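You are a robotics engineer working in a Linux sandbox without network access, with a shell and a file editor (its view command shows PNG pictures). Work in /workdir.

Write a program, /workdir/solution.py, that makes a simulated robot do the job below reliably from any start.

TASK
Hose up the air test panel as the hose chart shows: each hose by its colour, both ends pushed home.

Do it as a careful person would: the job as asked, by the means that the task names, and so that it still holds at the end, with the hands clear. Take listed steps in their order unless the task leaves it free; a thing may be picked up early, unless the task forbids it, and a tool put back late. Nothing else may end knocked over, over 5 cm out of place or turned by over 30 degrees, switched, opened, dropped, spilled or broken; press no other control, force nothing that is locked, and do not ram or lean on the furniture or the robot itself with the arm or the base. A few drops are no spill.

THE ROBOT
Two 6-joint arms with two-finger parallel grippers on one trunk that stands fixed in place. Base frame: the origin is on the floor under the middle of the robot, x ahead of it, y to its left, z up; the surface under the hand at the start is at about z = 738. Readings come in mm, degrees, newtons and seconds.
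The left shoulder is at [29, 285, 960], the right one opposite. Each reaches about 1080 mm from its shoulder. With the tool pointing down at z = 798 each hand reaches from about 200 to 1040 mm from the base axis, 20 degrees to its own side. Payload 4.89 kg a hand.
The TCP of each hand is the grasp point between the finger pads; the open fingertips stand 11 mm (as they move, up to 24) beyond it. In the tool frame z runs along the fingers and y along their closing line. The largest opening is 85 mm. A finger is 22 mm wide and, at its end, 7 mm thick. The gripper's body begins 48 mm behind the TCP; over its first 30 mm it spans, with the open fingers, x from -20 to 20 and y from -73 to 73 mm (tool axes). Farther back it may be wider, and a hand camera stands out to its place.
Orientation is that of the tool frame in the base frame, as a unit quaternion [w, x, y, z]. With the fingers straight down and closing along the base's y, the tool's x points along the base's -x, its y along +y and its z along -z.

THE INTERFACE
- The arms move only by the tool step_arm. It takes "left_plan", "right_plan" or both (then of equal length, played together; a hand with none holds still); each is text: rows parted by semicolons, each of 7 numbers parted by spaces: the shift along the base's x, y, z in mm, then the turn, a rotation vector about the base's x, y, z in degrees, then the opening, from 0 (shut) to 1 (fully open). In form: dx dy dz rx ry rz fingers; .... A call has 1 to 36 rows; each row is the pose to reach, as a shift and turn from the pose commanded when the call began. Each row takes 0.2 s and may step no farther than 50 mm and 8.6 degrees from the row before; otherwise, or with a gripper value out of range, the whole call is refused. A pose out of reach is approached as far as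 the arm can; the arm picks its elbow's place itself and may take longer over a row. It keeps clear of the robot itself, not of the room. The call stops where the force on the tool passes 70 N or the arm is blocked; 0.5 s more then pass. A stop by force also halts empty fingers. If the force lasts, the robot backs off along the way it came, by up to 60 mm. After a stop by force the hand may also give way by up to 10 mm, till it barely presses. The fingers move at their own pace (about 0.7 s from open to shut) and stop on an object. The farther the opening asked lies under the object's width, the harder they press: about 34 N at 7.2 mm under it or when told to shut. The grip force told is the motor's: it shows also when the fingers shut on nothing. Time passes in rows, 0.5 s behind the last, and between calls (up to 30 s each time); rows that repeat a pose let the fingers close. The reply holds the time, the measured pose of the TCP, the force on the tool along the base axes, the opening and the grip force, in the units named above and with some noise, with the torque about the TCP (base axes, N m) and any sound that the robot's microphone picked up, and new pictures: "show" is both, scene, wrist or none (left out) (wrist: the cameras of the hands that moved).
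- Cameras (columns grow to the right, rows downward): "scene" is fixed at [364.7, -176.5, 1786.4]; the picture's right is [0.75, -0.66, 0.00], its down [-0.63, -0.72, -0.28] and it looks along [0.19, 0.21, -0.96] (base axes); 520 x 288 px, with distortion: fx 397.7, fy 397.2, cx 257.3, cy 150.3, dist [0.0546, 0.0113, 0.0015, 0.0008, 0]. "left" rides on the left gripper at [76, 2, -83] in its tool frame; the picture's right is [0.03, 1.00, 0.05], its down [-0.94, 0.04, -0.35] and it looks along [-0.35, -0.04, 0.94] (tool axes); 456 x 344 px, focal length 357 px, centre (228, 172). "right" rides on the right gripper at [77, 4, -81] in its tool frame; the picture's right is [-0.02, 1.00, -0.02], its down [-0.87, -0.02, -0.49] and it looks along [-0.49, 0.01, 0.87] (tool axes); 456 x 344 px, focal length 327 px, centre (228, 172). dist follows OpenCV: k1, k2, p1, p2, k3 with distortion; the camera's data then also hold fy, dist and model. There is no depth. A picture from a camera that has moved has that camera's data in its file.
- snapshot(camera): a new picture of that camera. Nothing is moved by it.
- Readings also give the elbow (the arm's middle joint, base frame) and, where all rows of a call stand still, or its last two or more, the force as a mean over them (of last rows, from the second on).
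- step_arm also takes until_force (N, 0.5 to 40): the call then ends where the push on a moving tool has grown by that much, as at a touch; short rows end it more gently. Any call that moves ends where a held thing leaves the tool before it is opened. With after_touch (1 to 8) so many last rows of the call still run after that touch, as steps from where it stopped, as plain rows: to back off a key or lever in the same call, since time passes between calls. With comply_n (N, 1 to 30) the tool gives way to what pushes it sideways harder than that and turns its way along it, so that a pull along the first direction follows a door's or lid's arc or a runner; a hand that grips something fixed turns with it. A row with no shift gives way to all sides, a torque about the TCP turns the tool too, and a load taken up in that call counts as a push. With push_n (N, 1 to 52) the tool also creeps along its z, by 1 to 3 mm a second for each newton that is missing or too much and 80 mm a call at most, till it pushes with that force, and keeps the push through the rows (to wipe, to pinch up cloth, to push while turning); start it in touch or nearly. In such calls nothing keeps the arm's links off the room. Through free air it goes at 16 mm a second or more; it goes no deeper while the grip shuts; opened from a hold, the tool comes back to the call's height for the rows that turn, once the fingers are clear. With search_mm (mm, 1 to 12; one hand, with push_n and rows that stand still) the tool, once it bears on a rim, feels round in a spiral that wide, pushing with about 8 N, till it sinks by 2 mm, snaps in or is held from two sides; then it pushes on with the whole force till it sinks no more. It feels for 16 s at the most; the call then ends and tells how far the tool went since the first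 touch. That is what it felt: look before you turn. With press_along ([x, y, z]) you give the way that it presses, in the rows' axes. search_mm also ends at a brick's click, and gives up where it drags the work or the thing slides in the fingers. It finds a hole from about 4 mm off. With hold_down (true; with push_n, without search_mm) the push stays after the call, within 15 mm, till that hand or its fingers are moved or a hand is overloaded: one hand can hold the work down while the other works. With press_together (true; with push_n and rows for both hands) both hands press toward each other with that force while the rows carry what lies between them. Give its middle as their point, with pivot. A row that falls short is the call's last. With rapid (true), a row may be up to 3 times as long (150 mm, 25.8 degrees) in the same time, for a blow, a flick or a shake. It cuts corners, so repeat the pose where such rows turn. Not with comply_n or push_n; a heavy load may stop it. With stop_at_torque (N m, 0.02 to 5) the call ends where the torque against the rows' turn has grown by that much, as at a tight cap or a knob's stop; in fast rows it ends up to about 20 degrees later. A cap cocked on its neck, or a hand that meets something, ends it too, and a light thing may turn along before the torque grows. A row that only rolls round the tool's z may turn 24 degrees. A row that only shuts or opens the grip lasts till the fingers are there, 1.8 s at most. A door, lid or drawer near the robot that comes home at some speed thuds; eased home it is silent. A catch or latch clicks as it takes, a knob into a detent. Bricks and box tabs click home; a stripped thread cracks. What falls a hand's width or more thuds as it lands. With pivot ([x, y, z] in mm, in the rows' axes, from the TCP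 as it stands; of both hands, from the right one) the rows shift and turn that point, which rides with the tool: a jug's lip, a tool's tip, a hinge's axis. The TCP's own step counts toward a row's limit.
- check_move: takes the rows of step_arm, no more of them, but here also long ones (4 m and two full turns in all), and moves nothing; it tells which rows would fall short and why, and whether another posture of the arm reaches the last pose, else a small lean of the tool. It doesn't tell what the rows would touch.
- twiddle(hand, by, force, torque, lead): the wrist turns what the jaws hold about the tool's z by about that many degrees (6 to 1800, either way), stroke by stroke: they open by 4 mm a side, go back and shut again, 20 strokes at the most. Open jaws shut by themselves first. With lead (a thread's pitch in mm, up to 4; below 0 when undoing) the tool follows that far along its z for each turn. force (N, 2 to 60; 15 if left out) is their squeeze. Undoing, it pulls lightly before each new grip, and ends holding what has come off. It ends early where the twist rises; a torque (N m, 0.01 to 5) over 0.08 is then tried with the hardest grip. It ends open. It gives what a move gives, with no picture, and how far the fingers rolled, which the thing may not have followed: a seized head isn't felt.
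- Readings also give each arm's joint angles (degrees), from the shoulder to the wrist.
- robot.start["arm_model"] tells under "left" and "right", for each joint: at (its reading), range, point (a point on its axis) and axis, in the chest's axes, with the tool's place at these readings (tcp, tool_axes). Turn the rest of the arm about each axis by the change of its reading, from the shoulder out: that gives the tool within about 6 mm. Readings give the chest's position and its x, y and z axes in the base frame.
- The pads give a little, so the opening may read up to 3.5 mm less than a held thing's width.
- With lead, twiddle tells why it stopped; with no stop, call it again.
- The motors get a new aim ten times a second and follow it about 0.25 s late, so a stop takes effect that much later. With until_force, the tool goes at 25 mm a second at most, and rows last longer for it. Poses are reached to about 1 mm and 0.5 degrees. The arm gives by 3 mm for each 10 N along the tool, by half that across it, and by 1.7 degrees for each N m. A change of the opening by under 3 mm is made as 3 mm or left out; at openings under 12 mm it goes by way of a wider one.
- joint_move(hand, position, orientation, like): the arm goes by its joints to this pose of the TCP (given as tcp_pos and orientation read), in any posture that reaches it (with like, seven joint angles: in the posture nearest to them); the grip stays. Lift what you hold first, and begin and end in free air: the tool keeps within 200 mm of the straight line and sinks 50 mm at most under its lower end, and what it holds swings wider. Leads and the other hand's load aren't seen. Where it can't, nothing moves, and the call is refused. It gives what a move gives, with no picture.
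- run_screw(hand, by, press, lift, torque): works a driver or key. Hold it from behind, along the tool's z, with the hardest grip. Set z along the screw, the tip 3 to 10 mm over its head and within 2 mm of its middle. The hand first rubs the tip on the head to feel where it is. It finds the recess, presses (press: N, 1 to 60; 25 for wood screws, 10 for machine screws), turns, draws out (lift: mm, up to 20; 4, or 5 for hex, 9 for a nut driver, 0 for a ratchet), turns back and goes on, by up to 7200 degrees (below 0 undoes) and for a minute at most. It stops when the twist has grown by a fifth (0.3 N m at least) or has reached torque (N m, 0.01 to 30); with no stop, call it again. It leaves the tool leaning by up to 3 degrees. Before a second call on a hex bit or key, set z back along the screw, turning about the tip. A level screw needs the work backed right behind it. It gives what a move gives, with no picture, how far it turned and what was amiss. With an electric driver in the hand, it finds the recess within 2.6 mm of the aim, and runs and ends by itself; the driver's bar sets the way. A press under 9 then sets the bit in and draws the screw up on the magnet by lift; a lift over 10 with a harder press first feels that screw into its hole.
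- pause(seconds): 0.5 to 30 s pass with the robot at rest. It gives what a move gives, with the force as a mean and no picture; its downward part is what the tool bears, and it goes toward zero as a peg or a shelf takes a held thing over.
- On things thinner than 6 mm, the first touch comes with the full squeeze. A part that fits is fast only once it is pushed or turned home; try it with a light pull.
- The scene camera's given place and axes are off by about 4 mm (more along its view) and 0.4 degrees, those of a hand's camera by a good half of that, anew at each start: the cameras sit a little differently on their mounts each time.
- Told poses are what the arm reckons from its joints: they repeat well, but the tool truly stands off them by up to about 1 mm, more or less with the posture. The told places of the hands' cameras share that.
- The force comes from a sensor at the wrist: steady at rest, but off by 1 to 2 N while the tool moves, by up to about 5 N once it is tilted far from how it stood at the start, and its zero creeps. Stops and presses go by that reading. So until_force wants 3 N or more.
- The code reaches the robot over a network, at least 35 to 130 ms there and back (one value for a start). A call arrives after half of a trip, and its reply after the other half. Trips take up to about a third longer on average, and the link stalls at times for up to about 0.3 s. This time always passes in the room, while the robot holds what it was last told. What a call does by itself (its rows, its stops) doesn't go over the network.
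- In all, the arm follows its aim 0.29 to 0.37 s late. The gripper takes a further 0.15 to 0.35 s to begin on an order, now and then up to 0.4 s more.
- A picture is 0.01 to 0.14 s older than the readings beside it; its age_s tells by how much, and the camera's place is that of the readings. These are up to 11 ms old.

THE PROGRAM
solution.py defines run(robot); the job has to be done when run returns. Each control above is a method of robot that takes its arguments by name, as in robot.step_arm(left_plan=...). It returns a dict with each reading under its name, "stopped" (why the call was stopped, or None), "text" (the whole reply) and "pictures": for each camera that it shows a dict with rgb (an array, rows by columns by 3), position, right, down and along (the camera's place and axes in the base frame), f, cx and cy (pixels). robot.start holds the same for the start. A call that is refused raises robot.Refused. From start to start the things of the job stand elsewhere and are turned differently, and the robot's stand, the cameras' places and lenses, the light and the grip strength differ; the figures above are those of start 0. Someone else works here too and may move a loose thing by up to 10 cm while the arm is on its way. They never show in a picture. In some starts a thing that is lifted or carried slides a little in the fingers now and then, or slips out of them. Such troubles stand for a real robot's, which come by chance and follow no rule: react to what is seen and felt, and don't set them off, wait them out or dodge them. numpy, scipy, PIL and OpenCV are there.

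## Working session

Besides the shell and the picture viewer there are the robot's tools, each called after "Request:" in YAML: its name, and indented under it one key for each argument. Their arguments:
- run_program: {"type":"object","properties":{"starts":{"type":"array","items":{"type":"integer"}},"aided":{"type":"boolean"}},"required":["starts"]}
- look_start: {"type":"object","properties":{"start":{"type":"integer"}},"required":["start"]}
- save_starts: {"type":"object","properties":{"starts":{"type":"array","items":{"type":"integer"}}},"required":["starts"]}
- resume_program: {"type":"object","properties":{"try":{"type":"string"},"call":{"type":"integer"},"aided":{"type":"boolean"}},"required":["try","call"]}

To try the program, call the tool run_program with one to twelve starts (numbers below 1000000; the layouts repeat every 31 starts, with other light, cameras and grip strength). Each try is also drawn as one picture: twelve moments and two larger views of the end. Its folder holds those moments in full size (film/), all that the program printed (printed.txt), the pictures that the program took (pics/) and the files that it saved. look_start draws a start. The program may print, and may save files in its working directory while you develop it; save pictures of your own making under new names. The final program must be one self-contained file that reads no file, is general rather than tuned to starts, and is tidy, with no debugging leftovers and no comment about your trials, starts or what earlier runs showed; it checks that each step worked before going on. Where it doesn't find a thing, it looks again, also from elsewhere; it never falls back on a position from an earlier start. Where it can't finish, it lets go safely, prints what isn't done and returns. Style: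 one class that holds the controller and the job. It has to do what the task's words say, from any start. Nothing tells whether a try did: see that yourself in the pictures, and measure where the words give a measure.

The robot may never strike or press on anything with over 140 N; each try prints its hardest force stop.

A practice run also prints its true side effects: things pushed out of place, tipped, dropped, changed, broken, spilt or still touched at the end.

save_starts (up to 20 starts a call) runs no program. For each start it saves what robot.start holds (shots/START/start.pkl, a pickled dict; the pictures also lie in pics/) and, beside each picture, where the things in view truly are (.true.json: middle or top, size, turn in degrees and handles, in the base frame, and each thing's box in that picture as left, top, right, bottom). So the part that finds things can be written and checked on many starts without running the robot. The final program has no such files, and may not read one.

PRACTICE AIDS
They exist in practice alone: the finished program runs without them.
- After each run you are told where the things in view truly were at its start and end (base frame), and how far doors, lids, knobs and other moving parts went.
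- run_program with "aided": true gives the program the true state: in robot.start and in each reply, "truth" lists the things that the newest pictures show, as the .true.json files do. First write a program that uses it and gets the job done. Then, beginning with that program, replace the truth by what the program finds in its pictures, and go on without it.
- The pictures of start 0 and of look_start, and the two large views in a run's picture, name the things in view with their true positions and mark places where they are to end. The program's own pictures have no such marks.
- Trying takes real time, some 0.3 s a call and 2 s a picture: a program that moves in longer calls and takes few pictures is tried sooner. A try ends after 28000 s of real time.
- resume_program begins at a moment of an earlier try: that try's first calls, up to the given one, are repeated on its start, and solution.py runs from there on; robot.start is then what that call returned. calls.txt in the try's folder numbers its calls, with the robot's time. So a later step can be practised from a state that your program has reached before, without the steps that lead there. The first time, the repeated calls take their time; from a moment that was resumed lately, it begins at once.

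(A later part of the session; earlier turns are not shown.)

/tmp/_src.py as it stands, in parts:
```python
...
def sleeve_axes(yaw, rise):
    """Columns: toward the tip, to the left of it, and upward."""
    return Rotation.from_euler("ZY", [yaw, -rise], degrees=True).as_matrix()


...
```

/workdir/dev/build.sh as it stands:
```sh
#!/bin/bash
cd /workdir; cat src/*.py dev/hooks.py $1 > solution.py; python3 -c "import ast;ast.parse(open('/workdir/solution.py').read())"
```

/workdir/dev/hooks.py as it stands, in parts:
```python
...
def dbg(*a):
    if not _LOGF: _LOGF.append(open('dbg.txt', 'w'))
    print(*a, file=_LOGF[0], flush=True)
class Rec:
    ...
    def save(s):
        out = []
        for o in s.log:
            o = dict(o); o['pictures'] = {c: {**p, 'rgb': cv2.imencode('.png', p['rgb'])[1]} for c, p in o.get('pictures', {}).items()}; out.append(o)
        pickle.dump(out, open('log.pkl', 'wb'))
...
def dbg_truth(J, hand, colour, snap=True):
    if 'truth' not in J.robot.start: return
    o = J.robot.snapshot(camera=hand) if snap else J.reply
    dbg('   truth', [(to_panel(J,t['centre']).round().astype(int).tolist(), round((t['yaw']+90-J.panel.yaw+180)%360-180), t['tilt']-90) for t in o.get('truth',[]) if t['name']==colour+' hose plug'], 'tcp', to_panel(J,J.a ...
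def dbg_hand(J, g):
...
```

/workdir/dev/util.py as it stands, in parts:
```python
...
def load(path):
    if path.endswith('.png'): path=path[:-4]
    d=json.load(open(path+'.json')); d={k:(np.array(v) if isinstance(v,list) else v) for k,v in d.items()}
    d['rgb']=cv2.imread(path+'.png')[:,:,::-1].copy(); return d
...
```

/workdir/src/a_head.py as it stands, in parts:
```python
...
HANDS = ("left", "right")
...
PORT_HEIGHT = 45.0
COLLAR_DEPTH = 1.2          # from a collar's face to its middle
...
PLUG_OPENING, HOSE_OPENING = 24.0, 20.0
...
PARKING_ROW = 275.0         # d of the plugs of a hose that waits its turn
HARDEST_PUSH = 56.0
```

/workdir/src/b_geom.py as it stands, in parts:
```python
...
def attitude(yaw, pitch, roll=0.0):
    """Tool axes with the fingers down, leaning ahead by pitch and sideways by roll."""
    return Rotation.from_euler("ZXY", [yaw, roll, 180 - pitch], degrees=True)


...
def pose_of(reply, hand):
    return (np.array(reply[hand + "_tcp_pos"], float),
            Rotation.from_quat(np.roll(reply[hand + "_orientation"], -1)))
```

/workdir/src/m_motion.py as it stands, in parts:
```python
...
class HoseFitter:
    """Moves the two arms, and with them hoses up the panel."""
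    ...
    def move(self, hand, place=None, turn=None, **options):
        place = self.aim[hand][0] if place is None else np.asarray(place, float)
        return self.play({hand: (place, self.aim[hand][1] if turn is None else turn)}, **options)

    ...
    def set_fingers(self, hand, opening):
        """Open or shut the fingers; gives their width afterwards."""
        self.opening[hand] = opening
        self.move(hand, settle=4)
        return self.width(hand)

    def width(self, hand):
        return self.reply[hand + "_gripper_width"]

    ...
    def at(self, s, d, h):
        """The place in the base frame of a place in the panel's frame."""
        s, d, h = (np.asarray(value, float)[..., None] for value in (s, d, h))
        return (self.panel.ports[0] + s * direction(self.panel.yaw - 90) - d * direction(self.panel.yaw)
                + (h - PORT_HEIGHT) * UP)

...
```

View /workdir/dev/a.png

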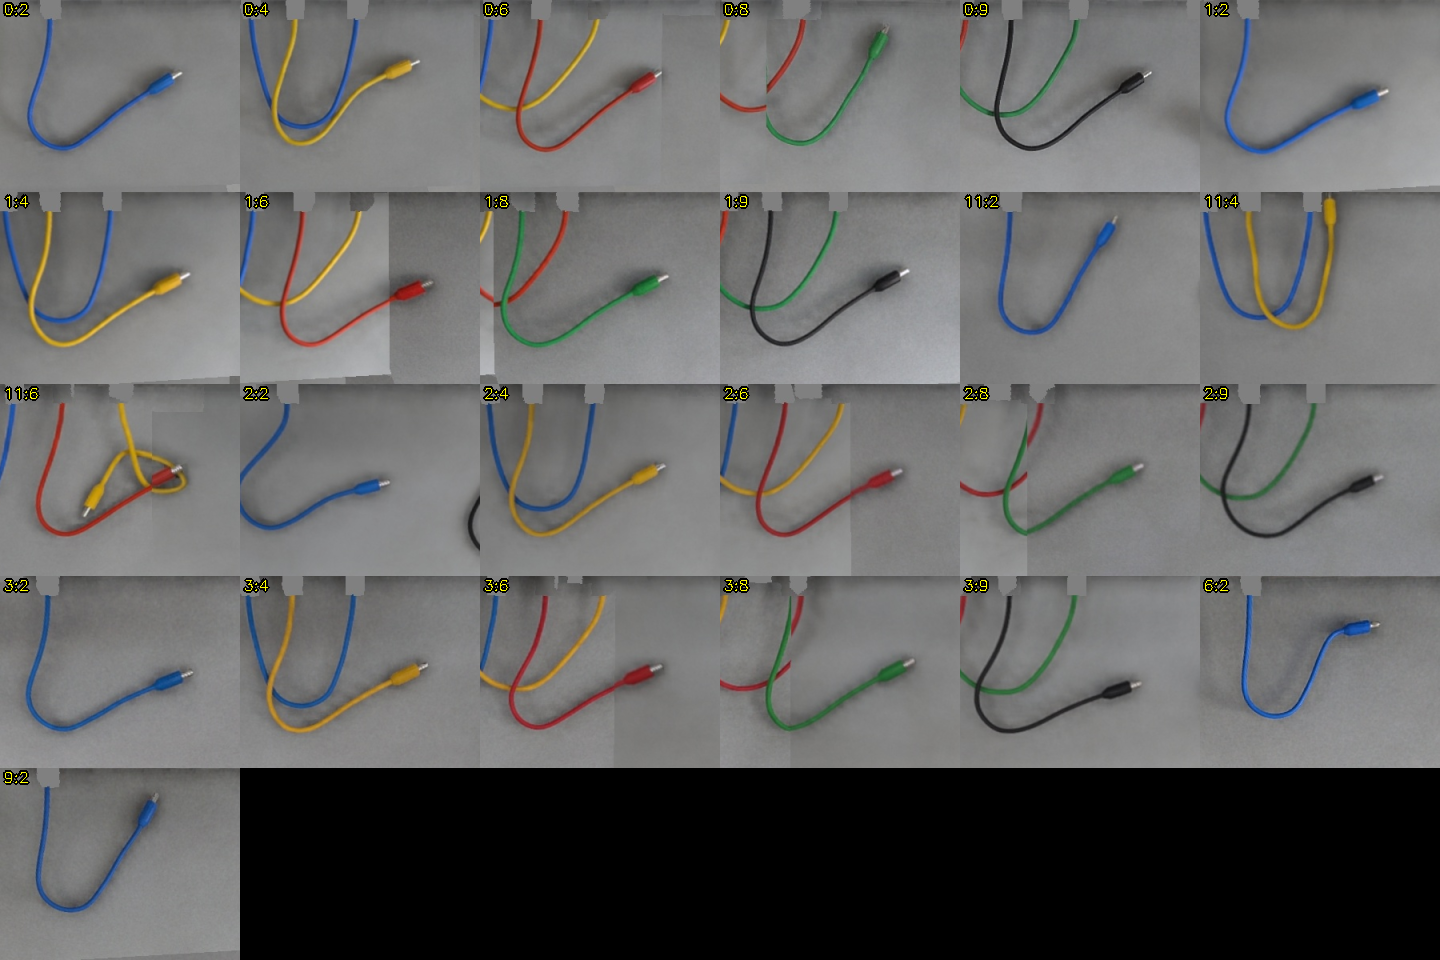

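```bash
cd /workdir && cp -r src src_013 && cat > src/q_push.py <<'E'

    # ------------------------------------------------------------------------ plugging in

    def feed(self, grip, port, aim, **options):
        """Bring the held sleeve's front to aim, a shift and a turn from its seat in the port's axes.

        Gives the shift that was reached, and the force and the torque on the sleeve's front.
        """
        hand, axes = grip.hand, sleeve_axes(self.panel.yaw, 0)
        seat = self.at(self.panel.spacing[port], COLLAR_DEPTH, PORT_HEIGHT) + self.panel.offset[hand]
        turn = Rotation.from_rotvec(axes @ aim[3:], degrees=True) * attitude(self.panel.yaw, grip.pitch)
        self.move(hand, seat + axes @ aim[:3] - turn.apply(grip.front), turn, **options)
        place, turn = pose_of(self.reply, hand)
        lever, force = turn.apply(grip.front), self.force(hand)
        torque = self.reply[hand + "_torque"] - np.cross(lever / 1000, force)
        return (place + lever - seat) @ axes, np.r_[force @ axes, torque @ axes]

    def press(self, grip, port, start):
        """Push the held plug on from start in small steps, giving way to side forces and torques.

        Tells whether it is "home", "stuck" on the way, or "outside" against the port's rim.
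        """
        aim, snapped, result = np.r_[start, 0.0, 0.0, 0.0], False, None
        shift, unloaded = self.feed(grip, port, aim, step=6, settle=3)
        push = 0
        while result is None:
            aim[0] += 2.5 if push < 45 else 1.5
            before, (shift, load) = shift, self.feed(grip, port, aim, step=1.5, settle=2)
            push = unloaded[0] - load[0]
            snapped |= "heard: snap" in self.reply["text"]
            dbg('    ', aim[:3], shift, (load - unloaded)[:3], (load - unloaded)[3:], snapped, self.width(grip.hand), aim[4:])
            if snapped and push > 22 and shift[0] - before[0] < 0.6:
                result = "home"
            elif push > HARDEST_PUSH or shift[0] > 8 or aim[0] > 30 or self.reply["stopped"]:
                result = "home" if snapped else "stuck"
            elif shift[0] < 2.5 - grip.stem and push > 20 and not snapped:
                result = "outside"
            elif shift[0] > 1 - grip.stem:
                aim += np.clip(GIVE * (load - unloaded), -1, 1)
        self.feed(grip, port, np.r_[shift - [0.5, 0, 0], aim[3:]], step=3)
        return result

    def shift_grip(self, grip, port, back):
        """Take a plug that is stuck in its port anew, that much farther back."""
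        self.set_fingers(grip.hand, PLUG_OPENING)
        grip.front = grip.front + attitude(0, grip.pitch).inv().apply([back, 0, 0])
        self.feed(grip, port, np.r_[-CATCH, np.zeros(5)], step=6)
        grip.width = self.set_fingers(grip.hand, 0)
E
python3 - <<'E'
import re
p='/workdir/src/a_head.py'; t=open(p).read()
t=t.replace('HARDEST_PUSH = 56.0','''CATCH = 5.0                 # how far short of its seat a plug meets the port's catch
HARDEST_PUSH = 58.0
GIVE = np.array([0, 0.25, 0.25, 0, 5, 3])   # mm per N and degrees per N m that a pushed plug yields''')
open(p,'w').write(t)
E
grep -c LOST runs/013_start*/dbg.txt | tr '\n' ' '; grep -h "bad width\|None$" runs/013_start*/dbg.txt | head; sed -n '345,378p' runs/013_start0/calls.txt | cut -c1-110; cat dev/util.py
```

```text
runs/013_start0/dbg.txt:0 runs/013_start1/dbg.txt:0 runs/013_start11/dbg.txt:0 runs/013_start2/dbg.txt:0 runs/013_start3/dbg.txt:0 runs/013_start5/dbg.txt:0 runs/013_start6/dbg.txt:0 runs/013_start9/dbg.txt:0 345 668.1 s step_arm
346 670.9 s step_arm
347 673.0 s step_arm
348 676.3 s step_arm
349 679.8 s step_arm
350 682.6 s step_arm
351 684.4 s step_arm
352 686.2 s step_arm
353 690.0 s step_arm
354 691.1 s step_arm
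355 693.4 s step_arm
356 693.4 s snapshot
357 695.1 s step_arm
358 697.4 s step_arm
359 698.5 s step_arm
360 698.5 s snapshot
361 700.2 s step_arm
362 702.2 s step_arm
363 703.7 s step_arm
364 705.1 s step_arm
365 706.6 s step_arm
366 708.0 s step_arm
367 709.5 s step_arm
368 710.9 s step_arm
369 712.4 s step_arm
370 713.8 s step_arm
371 715.3 s step_arm
372 716.7 s step_arm
373 719.0 s step_arm
374 721.5 s step_arm
375 723.7 s step_arm
376 726.6 s step_arm
377 728.6 s step_arm
378 732.5 s step_arm
import json,cv2,numpy as np,pickle
def load(path):
    if path.endswith('.png'): path=path[:-4]
    d=json.load(open(path+'.json')); d={k:(np.array(v) if isinstance(v,list) else v) for k,v in d.items()}
    d['rgb']=cv2.imread(path+'.png')[:,:,::-1].copy(); return d
def ray(c,u,v):
    d=c['right']*(u-c['cx'])/c['f']+c['down']*(v-c['cy'])/c['f']+c['along']; return d/np.linalg.norm(d)
def tri(obs):
    A=np.zeros((3,3));b=np.zeros(3)
    for c,u,v in obs:
        d=ray(c,u,v);M=np.eye(3)-np.outer(d,d);A+=M;b+=M@c['position']
    p=np.linalg.solve(A,b)
    return p,[round(float(np.linalg.norm(np.cross(p-c['position'],ray(c,u,v)))),2) for c,u,v in obs]
def onz(c,u,v,z):
    d=ray(c,u,v);return c['position']+d*(z-c['position'][2])/d[2]
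def loadlog(run):
    L=pickle.load(open(f'/workdir/runs/{run}/log.pkl','rb'))
    for o in L:
        for p in o['pictures'].values():
            if p['rgb'].ndim<3: p['rgb']=cv2.imdecode(p['rgb'],1)
    return L
def src():
    import glob,types
    m=types.ModuleType('S'); code=''.join(open(f).read() for f in sorted(glob.glob('/workdir/src/*.py')))
    open('/tmp/_src.py','w').write(code); exec(compile(code,'/tmp/_src.py','exec'),m.__dict__); return m
np.set_printoptions(precision=2,suppress=True,linewidth=200)
```

```bash
cd /workdir && cat >> dev/hooks.py <<'E'
def dbg_resume(robot, folder, filled=(), opening={}):
    r=Rec(robot); P=pickle.load(open(f'/workdir/runs/{folder}/panel.pkl','rb')); L=pickle.load(open(f'/workdir/runs/{folder}/log.pkl','rb'))[0]
    for p in L['pictures'].values(): p['rgb']=cv2.imdecode(p['rgb'],1)
    r.start=L; J=HoseFitter(r); J.reply=robot.start; J.aim={h: pose_of(robot.start,h) for h in HANDS}
    J.chart=P.pop('chart'); J.panel=SimpleNamespace(**P); J.mount=J.panel.mount; J.filled=set(filled); J.opening.update(opening)
    return r,J
E
cat > dev/run_exp2.py <<'E'
def run(robot):
    global HARDEST_PUSH
    r,J=dbg_resume(robot,'013_start0',range(9),{'right':0})
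    try:
        g=SimpleNamespace(hand='right',pitch=15,width=14.8,stem=13.5,front=np.array([-13.22,0,21.72]),colour='black')
        dbg('A',J.press(g,9,[-g.stem-2,0,0])); dbg_truth(J,'right','black')
        for back in (26.5,32.5):
            dbg('pull',J.feed(g,9,np.r_[-20.,0,0,0,0,0],step=3), J.reply['text'][-60:])
            HARDEST_PUSH=13; dbg('B',J.press(g,9,[-g.stem-2,0,0])); HARDEST_PUSH=58
            J.shift_grip(g,9,back); dbg('w',g.width); dbg_truth(J,'right','black')
            dbg('B2',J.press(g,9,[-CATCH,0,0])); dbg_truth(J,'right','black')
            for x in (10,13,16,19): dbg(x,*J.feed(g,9,np.r_[x,0,1,0,0,0],step=2))
            J.feed(g,9,np.r_[0.,0,0,0,0,0],step=3); dbg_truth(J,'right','black')
            J.shift_grip(g,9,-back-CATCH); g.front=np.array([-13.22,0,21.72]); dbg('w',g.width)
    except Exception: dbg(traceback.format_exc()); print('EXC')
    r.save()
E
dev/build.sh dev/run_exp2.py
```

```text
(no output)
```

Request:
resume_program:
  try: "013_start0"
  call: 360
  aided: true

```text
start 0: the program ran to its end; ended at 812 s after 79 calls; force stops 0; side effects: none; picture: runs/014_start0/film.png
truly, at the start (base frame, mm): green air hose middle [573.0, 293.0, 743.0]; green hose plug middle [678.0, 315.0, 746.0], turned -111.0 degrees; green hose plug middle [647.0, 208.0, 746.0], turned -115.0 degrees; blue air hose middle [566.0, 141.0, 743.0]; blue hose plug middle [662.0, 175.0, 746.0], turned -88.0 degrees; blue hose plug middle [664.0, 115.0, 746.0], turned -88.0 degrees; black air hose middle [515.0, -68.0, 746.0]; black hose plug middle [590.0, 5.0, 746.0], turned -63.0 degrees; black hose plug middle [616.0, -61.0, 747.0], turned -68.0 degrees; yellow air hose middle [557.0, -82.0, 746.0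]; yellow hose plug middle [627.0, -141.0, 747.0], turned -146.0 degrees; yellow hose plug middle [604.0, -173.0, 746.0], turned -146.0 degrees; red air hose middle [436.0, -177.0, 743.0]; red hose plug middle [534.0, -153.0, 746.0], turned -94.0 degrees; red hose plug middle [531.0, -213.0, 746.0], turned -93.0 degrees; black regulator bonnet middle [513.0, -420.0, 778.0], turned -145.0 degrees
truly, at the end (base frame, mm): green air hose middle [618.0, -122.0, 777.0]; green hose plug middle [712.0, -41.0, 783.0], turned -93.0 degrees; green hose plug middle [700.0, -215.0, 783.0], turned -95.0 degrees; blue air hose middle [637.0, 220.0, 773.0]; blue hose plug middle [734.0, 273.0, 783.0], turned -93.0 degrees; blue hose plug middle [726.0, 153.0, 783.0], turned -94.0 degrees; black air hose middle [597.0, -170.0, 768.0]; black hose plug middle [705.0, -141.0, 783.0], turned -93.0 degrees; black hose plug middle [669.0, -254.0, 747.0], turned -121.0 degrees; yellow air hose middle [639.0, 136.0, 775.0]; yellow hose plug middle [731.0, 223.0, 783.0], turned -93.0 degrees; yellow hose plug middle [717.0, 34.0, 784.0], turned -96.0 degrees; red air hose middle [629.0, 10.0, 778.0]; red hose plug middle [722.0, 98.0, 784.0], turned -93.0 degrees; red hose plug middle [708.0, -91.0, 783.0], turned -95.0 degrees; brass spring seat middle [636.0, -465.0, 758.0], turned -97.0 degrees
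```

```bash
cd /workdir; sed 's/  */ /g; s/False/-/; s/\[ /[/g' runs/014_start0/dbg.txt | cut -c1-130 | head -60
```

```text
 [-13. 0. 0.] [-12.8 -0.9 -0.02] [0.22 -0.23 -0.26] [0.1 0.04 0.02] - 14.8 [0. 0.]
 [-10.5 0. 0. ] [-11.73 -0.59 -0.13] [-4.87 -0.35 0.47] [0.03 -0.02 -0. ] - 14.8 [0. 0.]
 [-8. -0.09 0.12] [-11.3 -0.49 -0.11] [-9.92 -0.19 1.77] [0.04 0.01 0. ] - 14.8 [-0.12 -0.01]
 [-5.5 -0.14 0.56] [-10.37 -0.18 -0.06] [-14.39 0.5 1.07] [0.05 0.01 0.02] - 14.8 [-0.07 0. ]
 [-3. -0.01 0.83] [-6.81 -0.33 -0.02] [-12.36 -0.05 -0.37] [0.08 0.01 0.02] - 14.8 [-0.03 0.06]
 [-0.5 -0.02 0.74] [-6.59 -0.25 0.11] [-18.83 -1.62 0.87] [0.07 0. -0. ] - 14.8 [0.02 0.13]
 [2. -0.43 0.95] [-5.95 -0.43 0.04] [-24.52 -1.02 2.32] [0.13 -0.01 0.03] - 14.8 [0.04 0.13]
 [4.5 -0.68 1.53] [-5.55 -0.47 0.03] [-30.94 -0.41 3.24] [0.03 -0.06 -0.01] - 14.8 [0. 0.22]
 [7. -0.79 2.34] [-5.5 -0.23 -0.01] [-38.31 0.08 2.54] [0.07 -0.16 0.01] - 14.8 [-0.28 0.18]
 [9.5 -0.77 2.98] [-4.71 -0.35 -0.03] [-42.57 0.6 3.16] [0.03 -0.05 0.02] - 14.8 [-1.07 0.21]
 [12. -0.61 3.77] [-4.58 -0.34 0. ] [-49.86 -2.24 2.64] [0.14 -0.16 0.07] - 14.8 [-1.34 0.26]
 [13.5 -1.17 4.43] [-0.62 -0.2 -0.23] [-42.14 -0.04 -1.9 ] [0.1 -0.26 0.03] True 14.8 [-2.13 0.47]
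 [16. -1.18 3.95] [-0.5 -0.33 -0.3 ] [-48.75 0.23 -0.88] [0.11 -0.23 0.02] True 14.8 [-3.13 0.54]
A home
 truth [([415, 10, 45], 1, 0), ([595, 10, 45], 0, 1)] tcp [595. 21. 61.]
pull (array([-19.33, -0.19, 0.2 ]), array([0.65, -0.66, -1.6 , 0.17, 0. , 0.04])) 0, -0.0001], [0.0, 1.0, 0.0], [0.0001, 0.0, 1.0]
heard: pop
 [-13. 0. 0.] [-12.74 -0.73 -0.06] [0.14 0.1 -0.21] [0.01 0.04 -0.01] - 14.8 [0. 0.]
 [-10.5 0. 0. ] [-11.55 -0.14 -0.13] [-4.64 0.61 0.49] [0.01 -0.01 -0.03] - 14.8 [0. 0.]
 [-8. 0.15 0.12] [-11.12 -0.11 -0.21] [-9.33 0.32 1.96] [-0.08 0.02 -0.05] - 14.8 [-0.05 -0.09]
 [-5.5 0.23 0.61] [-10.28 -0.05 -0.05] [-13.92 0.16 1.14] [-0.06 -0.04 -0.04] - 14.8 [0.03 -0.23]
B stuck
w 15.3
 truth [([415, 10, 45], 1, 0), ([594, 52, 43], -2, 4)] tcp [595. 51. 62.]
 [-2.5 0. 0. ] [-2.05 -0.36 -0.16] [-0.38 0.16 0.15] [-0.03 -0.02 -0.02] - 14.8 [0. 0.]
 [0. 0.04 0.04] [0.48 -0.68 0.04] [-0.21 0.07 0.5 ] [-0.02 0.03 -0. ] - 14.8 [-0.11 -0.05]
 [2.5 0.06 0.16] [3.48 -0.57 0.14] [-0.45 0.45 0.11] [-0.08 -0.06 -0.05] - 14.8 [0.03 -0.06]
 [5. 0.17 0.19] [5.07 -0.36 0.24] [-0.34 -0.06 -0.29] [0. -0.04 0. ] - 14.8 [-0.27 -0.21]
 [7.5 0.15 0.12] [7.81 0.15 0.39] [-0.23 -0.2 0.19] [-0.03 -0.02 0.02] - 14.8 [-0.46 -0.2 ]
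 [10. 0.1 0.16] [9.96 -0.6 0.49] [-0.61 0.15 0.37] [-0.04 -0.1 -0.01] - 14.8 [-0.55 -0.15]
B2 stuck
 truth [([415, 10, 45], 1, 0), ([595, 37, 43], -2, 5)] tcp [595. 37. 62.]
10 [10.93 -0.73 0.96] [0.42 -0.27 -1.1 0.09 -0.02 0.02]
13 [13.64 -0.74 0.76] [0. 0. -0.9 0.03 -0.06 0. ]
16 [15.75 -0.79 0.76] [-0.2 -0.01 -0.8 0.04 -0.09 -0.01]
19 [19.47 -0.93 0.56] [0.31 -0.08 -0.6 0.06 -0.02 0.02]
 truth [([415, 10, 45], 1, 0), ([595, 47, 42], -2, 4)] tcp [595. 46. 62.]
w 0.0
pull (array([-19.4 , -0.43, 0.23]), array([0.68, -1.06, -0.5 , 0.17, 0.06, 0.08])) st axes: [[1.0, 0.0, 0.0], [0.0, 1.0, 0.0], [0.
 [-13. 0. 0.] [-12.58 -0.35 0.33] [0.32 -0.16 0.57] [0.04 0.12 0.01] - 0.0 [0. 0.]
 [-10.5 0. 0. ] [-10.26 -0.59 0.33] [0.26 -0.39 0.57] [0.06 0.17 0.02] - 0.0 [0. 0.]
 [-8. -0.1 0.14] [-8.3 -1.02 0.15] [0.35 0.02 0.9 ] [0.05 0.14 0.01] - 0.0 [0.84 0.05]
 [-5.5 -0.09 0.37] [-4.84 -1.01 0.09] [0.03 -0.14 0.56] [0.04 0.11 0. ] - 0.0 [1.53 0.08]
 [-3. -0.13 0.51] [-2.36 -0.75 0.18] [-0.01 -0.29 0.4 ] [0.03 0.03 0. ] - 0.0 [2.1 0.09]
 [-0.5 -0.2 0.61] [-0.04 -0.98 0.48] [0.03 -0.16 0.43] [0.1 0.09 0.02] - 0.0 [2.24 0.1 ]
 [2. -0.24 0.72] [1.87 -1.34 0.27] [-0.03 -0.15 0.6 ] [0.06 0.14 0.01] - 0.0 [2.67 0.17]
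 [4.5 -0.28 0.87] [2.16 -1.38 0.29] [-8.08 -1. 0.57] [0.04 0.09 -0.05] - 0.0 [3.35 0.21]
 [7. -0.53 1.01] [2.16 -1.37 0.22] [-14.15 -0.09 2.03] [-0.01 0.14 -0.08] - 0.0 [3.81 0.05]
B stuck
w 0.0
 truth [([415, 10, 45], 1, 0), ([530, 38, 9], -27, -8)] tcp [595. 57. 62.]
 [-2.5 0. 0. ] [-2.05 -0.39 -0.66] [-0.56 -0.22 0.08] [0.07 -0.06 0.03] - 0.0 [0. 0.]
 [0. -0.05 0.02] [0.4 -0.92 -0.24] [-0.79 -0.65 -0.31] [0.09 -0.13 0.04] - 0.0 [-0.31 0.09]
 [2.5 -0.22 -0.06] [3.03 -1.2 -0.74] [-0.51 -0.07 0.06] [0.01 -0.09 0.01] - 0.0 [-0.98 0.22]
 [5. -0.23 -0.04] [5.71 -0.85 -0.31] [-0.24 -0.42 -0.23] [0.09 -0.05 0.05] - 0.0 [-1.41 0.26]
 [7.5 -0.34 -0.1 ] [7.74 -1.21 -0.21] [-0.1 -0.42 -0.26] [0.05 -0.05 0.04] - 0.0 [-1.66 0.42]
 [10. -0.44 -0.17] [10.27 -1.06 -0.71] [-0.44 -0.62 0.37] [0.08 -0.05 0.06] - 0.0 [-1.93 0.54]
B2 stuck
 truth [([415, 10, 45], 1, 0), ([530, 38, 9], -27, -8)] tcp [596. 43. 60.]
10 [10.45 -1.01 0.74] [-0.46 -0.53 -0.7 0.08 -0.13 0.07]
```

```bash
cd /workdir && cat > dev/run_exp2.py <<'E'
def run(robot):
    global HARDEST_PUSH, GIVE
    r,J=dbg_resume(robot,'013_start0',range(9),{'right':0})
    try:
        g=SimpleNamespace(hand='right',pitch=15,width=14.8,stem=13.5,front=np.array([-13.22,0,21.72]),colour='black')
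        GIVE=np.array([0,.25,.4,0,0,0])
        for lean in (3,2,4,1,5,6):
            g.pitch=15+lean
            J.feed(g,9,np.r_[-20.,0,0,0,0,0],step=3)
            dbg('A',lean,J.press(g,9,[-g.stem-2,0,0]))
            J.feed(g,9,np.r_[-20.,0,0,0,0,0],step=3); dbg_hand(J,g)
        g.pitch=18
        for back in (26.5,32.5):
            HARDEST_PUSH=17; dbg('B',J.press(g,9,[-g.stem-2,0,0])); HARDEST_PUSH=58
            J.shift_grip(g,9,back); dbg('w',g.width); dbg_truth(J,'right','black')
            dbg('B2',J.press(g,9,[-CATCH,0,0])); dbg_truth(J,'right','black')
            for x in (13,16,19): dbg(x,*J.feed(g,9,np.r_[x,0,3,0,0,0],step=2), J.width('right'))
            J.feed(g,9,np.r_[0.,0,0,0,0,0],step=3); dbg_truth(J,'right','black')
            J.shift_grip(g,9,-back-CATCH); g.front=np.array([-13.22,0,21.72]); dbg('w',g.width)
            J.feed(g,9,np.r_[-20.,0,0,0,0,0],step=3); dbg_hand(J,g)
    except Exception: dbg(traceback.format_exc()); print('EXC')
    r.save()
E
dev/build.sh dev/run_exp2.py
cat > dev/pl.py <<'E'
import re,sys
o=''
for l in open(f'/workdir/runs/{sys.argv[1]}/dbg.txt'):
    if l.startswith('     ['):
        v=[float(x) for x in re.findall(r'-?\d+\.?\d*(?:e[-+]?\d+)?',l)]; o+=' %.1f:%.0f%s'%(v[3],-v[6],'*' if 'True' in l else '')+('(%.2f)'%v[10] if abs(v[10])>.12 else '')
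    else: print(o,re.sub(' +',' ',l.rstrip())[:150]); o=''
E
```

```text
(no output)
```

Request:
resume_program:
  try: "013_start0"
  call: 360
  aided: true

```text
start 0: the program ran to its end; ended at 953 s after 174 calls; force stops 0; side effects: wh black hose b is still touched; picture: runs/015_start0/film.png
truly, at the start (base frame, mm): green air hose middle [573.0, 293.0, 743.0]; green hose plug middle [678.0, 315.0, 746.0], turned -111.0 degrees; green hose plug middle [647.0, 208.0, 746.0], turned -115.0 degrees; blue air hose middle [566.0, 141.0, 743.0]; blue hose plug middle [662.0, 175.0, 746.0], turned -88.0 degrees; blue hose plug middle [664.0, 115.0, 746.0], turned -88.0 degrees; black air hose middle [515.0, -68.0, 746.0]; black hose plug middle [590.0, 5.0, 746.0], turned -63.0 degrees; black hose plug middle [616.0, -61.0, 747.0], turned -68.0 degrees; yellow air hose middle [557.0, -82.0, 746.0]; yellow hose plug middle [627.0, -141.0, 747.0], turned -146.0 degrees; yellow hose plug middle [604.0, -173.0, 746.0], turned -146.0 degrees; red air hose middle [436.0, -177.0, 743.0]; red hose plug middle [534.0, -153.0, 746.0], turned -94.0 degrees; red hose plug middle [531.0, -213.0, 746.0], turned -93.0 degrees; black regulator bonnet middle [513.0, -420.0, 778.0], turned -145.0 degrees
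truly, at the end (base frame, mm): green air hose middle [618.0, -122.0, 778.0]; green hose plug middle [712.0, -41.0, 783.0], turned -93.0 degrees; green hose plug middle [700.0, -215.0, 783.0], turned -95.0 degrees; blue air hose middle [637.0, 220.0, 773.0]; blue hose plug middle [734.0, 273.0, 783.0], turned -93.0 degrees; blue hose plug middle [726.0, 153.0, 783.0], turned -94.0 degrees; black air hose middle [602.0, -221.0, 779.0]; black hose plug middle [705.0, -142.0, 783.0], turned -92.0 degrees; black hose plug middle [672.0, -319.0, 784.0], turned -94.0 degrees; yellow air hose middle [639.0, 136.0, 775.0]; yellow hose plug middle [731.0, 223.0, 783.0], turned -93.0 degrees; yellow hose plug middle [717.0, 34.0, 784.0], turned -96.0 degrees; red air hose middle [629.0, 10.0, 778.0]; red hose plug middle [722.0, 98.0, 784.0], turned -93.0 degrees; red hose plug middle [708.0, -91.0, 783.0], turned -95.0 degrees; brass spring seat middle [636.0, -465.0, 758.0], turned -97.0 degrees
```

```bash
cd /workdir; python3 dev/pl.py 015_start0
```

```text
 -13.2:-0 -11.8:4 -10.9:9 -10.3:14 -6.8:14 -6.4:20(-0.14) -6.2:25 -5.5:31(-0.19) -5.3:37(-0.19) -0.7:31* -0.6:39*(-0.28) A 3 home
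  inhand err [-0.88 -0.15 -0.98] tilt 0.9 front [-13.22 0. 21.72]
 -12.8:0 -12.0:3 -11.2:9 -10.4:14 -6.7:13 -6.5:19 -5.9:24 -5.4:31 -4.7:36 -4.7:43 -0.5:44*(-0.28) -0.5:45*(-0.36) A 2 home
  inhand err [-0.97 0. -1.37] tilt -0.0 front [-13.22 0. 21.72]
 -13.0:0 -11.6:4 -10.9:10 -9.7:15 -6.4:12 -6.1:19 -5.7:25 -5.1:31 -5.0:37 -0.1:31* -0.1:39*(-0.37) A 4 home
  inhand err [-0.2 0.05 -1.04] tilt 2.0 front [-13.22 0. 21.72]
 -12.3:0 -11.1:6 -10.6:10 -9.8:15 -6.5:13 -6.0:19 -5.7:26 -5.0:32 -5.0:36 -4.1:42 -4.2:49(-0.20) -4.1:53(-0.29) -4.1:58(-0.35) -4.0:62(-0.40) A 1 stuck
  inhand err [-1.18 0.04 -1.57] tilt -1.1 front [-13.22 0. 21.72]
 -12.9:2 -11.7:6 -10.3:9 -9.5:16 -6.1:12 -5.7:19 -5.5:25 -5.1:31 -4.5:36 -4.4:42 -0.1:38* 0.0:43* A 5 home
  inhand err [ 7.03 -0.35 -3.55] tilt 1.9 front [-13.22 0. 21.72]
 -13.6:-0 -11.9:3 -10.9:8 -9.9:13 -6.4:12 -6.1:16 -5.7:23 -5.2:28 -4.5:34 -4.5:39 -4.1:45 0.3:39* 0.3:44* A 6 home
  inhand err [ 0.18 -0.14 -1.28] tilt 1.9 front [-13.22 0. 21.72]
 -12.8:-0 -11.1:3 -10.4:8 -9.7:13 -6.2:12 -6.0:17 -5.6:22 B stuck
 w 12.5
  truth [([415, 10, 45], 1, 0), ([595, 16, 46], 0, -1)] tcp [595. 52. 61.]
 -4.7:7 -4.7:16 -4.6:21 -4.0:28 -3.6:33 -2.9:38 -2.9:45 1.3:39*(-0.29) 1.3:48*(-0.25) B2 home
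  truth [([415, 10, 45], 1, 0), ([595, 10, 45], 0, 0)] tcp [595. 46. 60.]
 13 [ 1.4 -0.04 -0.83] [-31.86 -3.05 -0.3 0.15 -0.21 0.18] 12.0
 16 [ 1.46 0.1 -1.09] [-43.19 -3.15 1.5 0.14 -0.17 0.19] 12.0
 19 [ 1.41 -0.05 -1.35] [-51.7 -4.65 2.4 0.16 -0.22 0.26] 12.0
  truth [([415, 10, 45], 1, 0), ([595, 10, 45], 0, 0)] tcp [595. 47. 61.]
 w 14.8
  inhand err [-0.28 -0.24 0.24] tilt 0.3 front [-13.22 0. 21.72]
 -13.2:-0 -11.8:4 -10.7:8 -10.1:13 -6.3:12 -5.9:18 B stuck
 w 4.8
  truth [([415, 10, 45], 2, 0), ([595, 16, 45], 0, 0)] tcp [595. 58. 61.]
 -4.3:6 -3.9:12 -3.5:17 -2.8:22 -2.4:29 -2.5:34 -2.4:40 -2.3:49 -2.2:53 -2.1:56 -2.1:60 B2 stuck
  truth [([416, 10, 45], 2, 0), ([595, 15, 44], -1, 5)] tcp [594. 56. 56.]
 13 [ 2.56 0.62 -1.14] [-30.27 -1.54 -1. 0.17 -0.08 0.06] 4.8
 16 [ 2.77 0.34 -1.75] [-39.1 -2.86 -0.8 0.2 -0.09 0.11] 4.8
 19 [ 2.72 0.19 -2.06] [-47.56 -3.66 1. 0.15 -0.07 0.12] 4.8
  truth [([416, 10, 45], 2, 0), ([595, 10, 46], 0, 0)] tcp [595. 53. 61.]
 w 14.8
  inhand err [ 0.54 0.05 -0.79] tilt 0.0 front [-13.22 0. 21.72]
```

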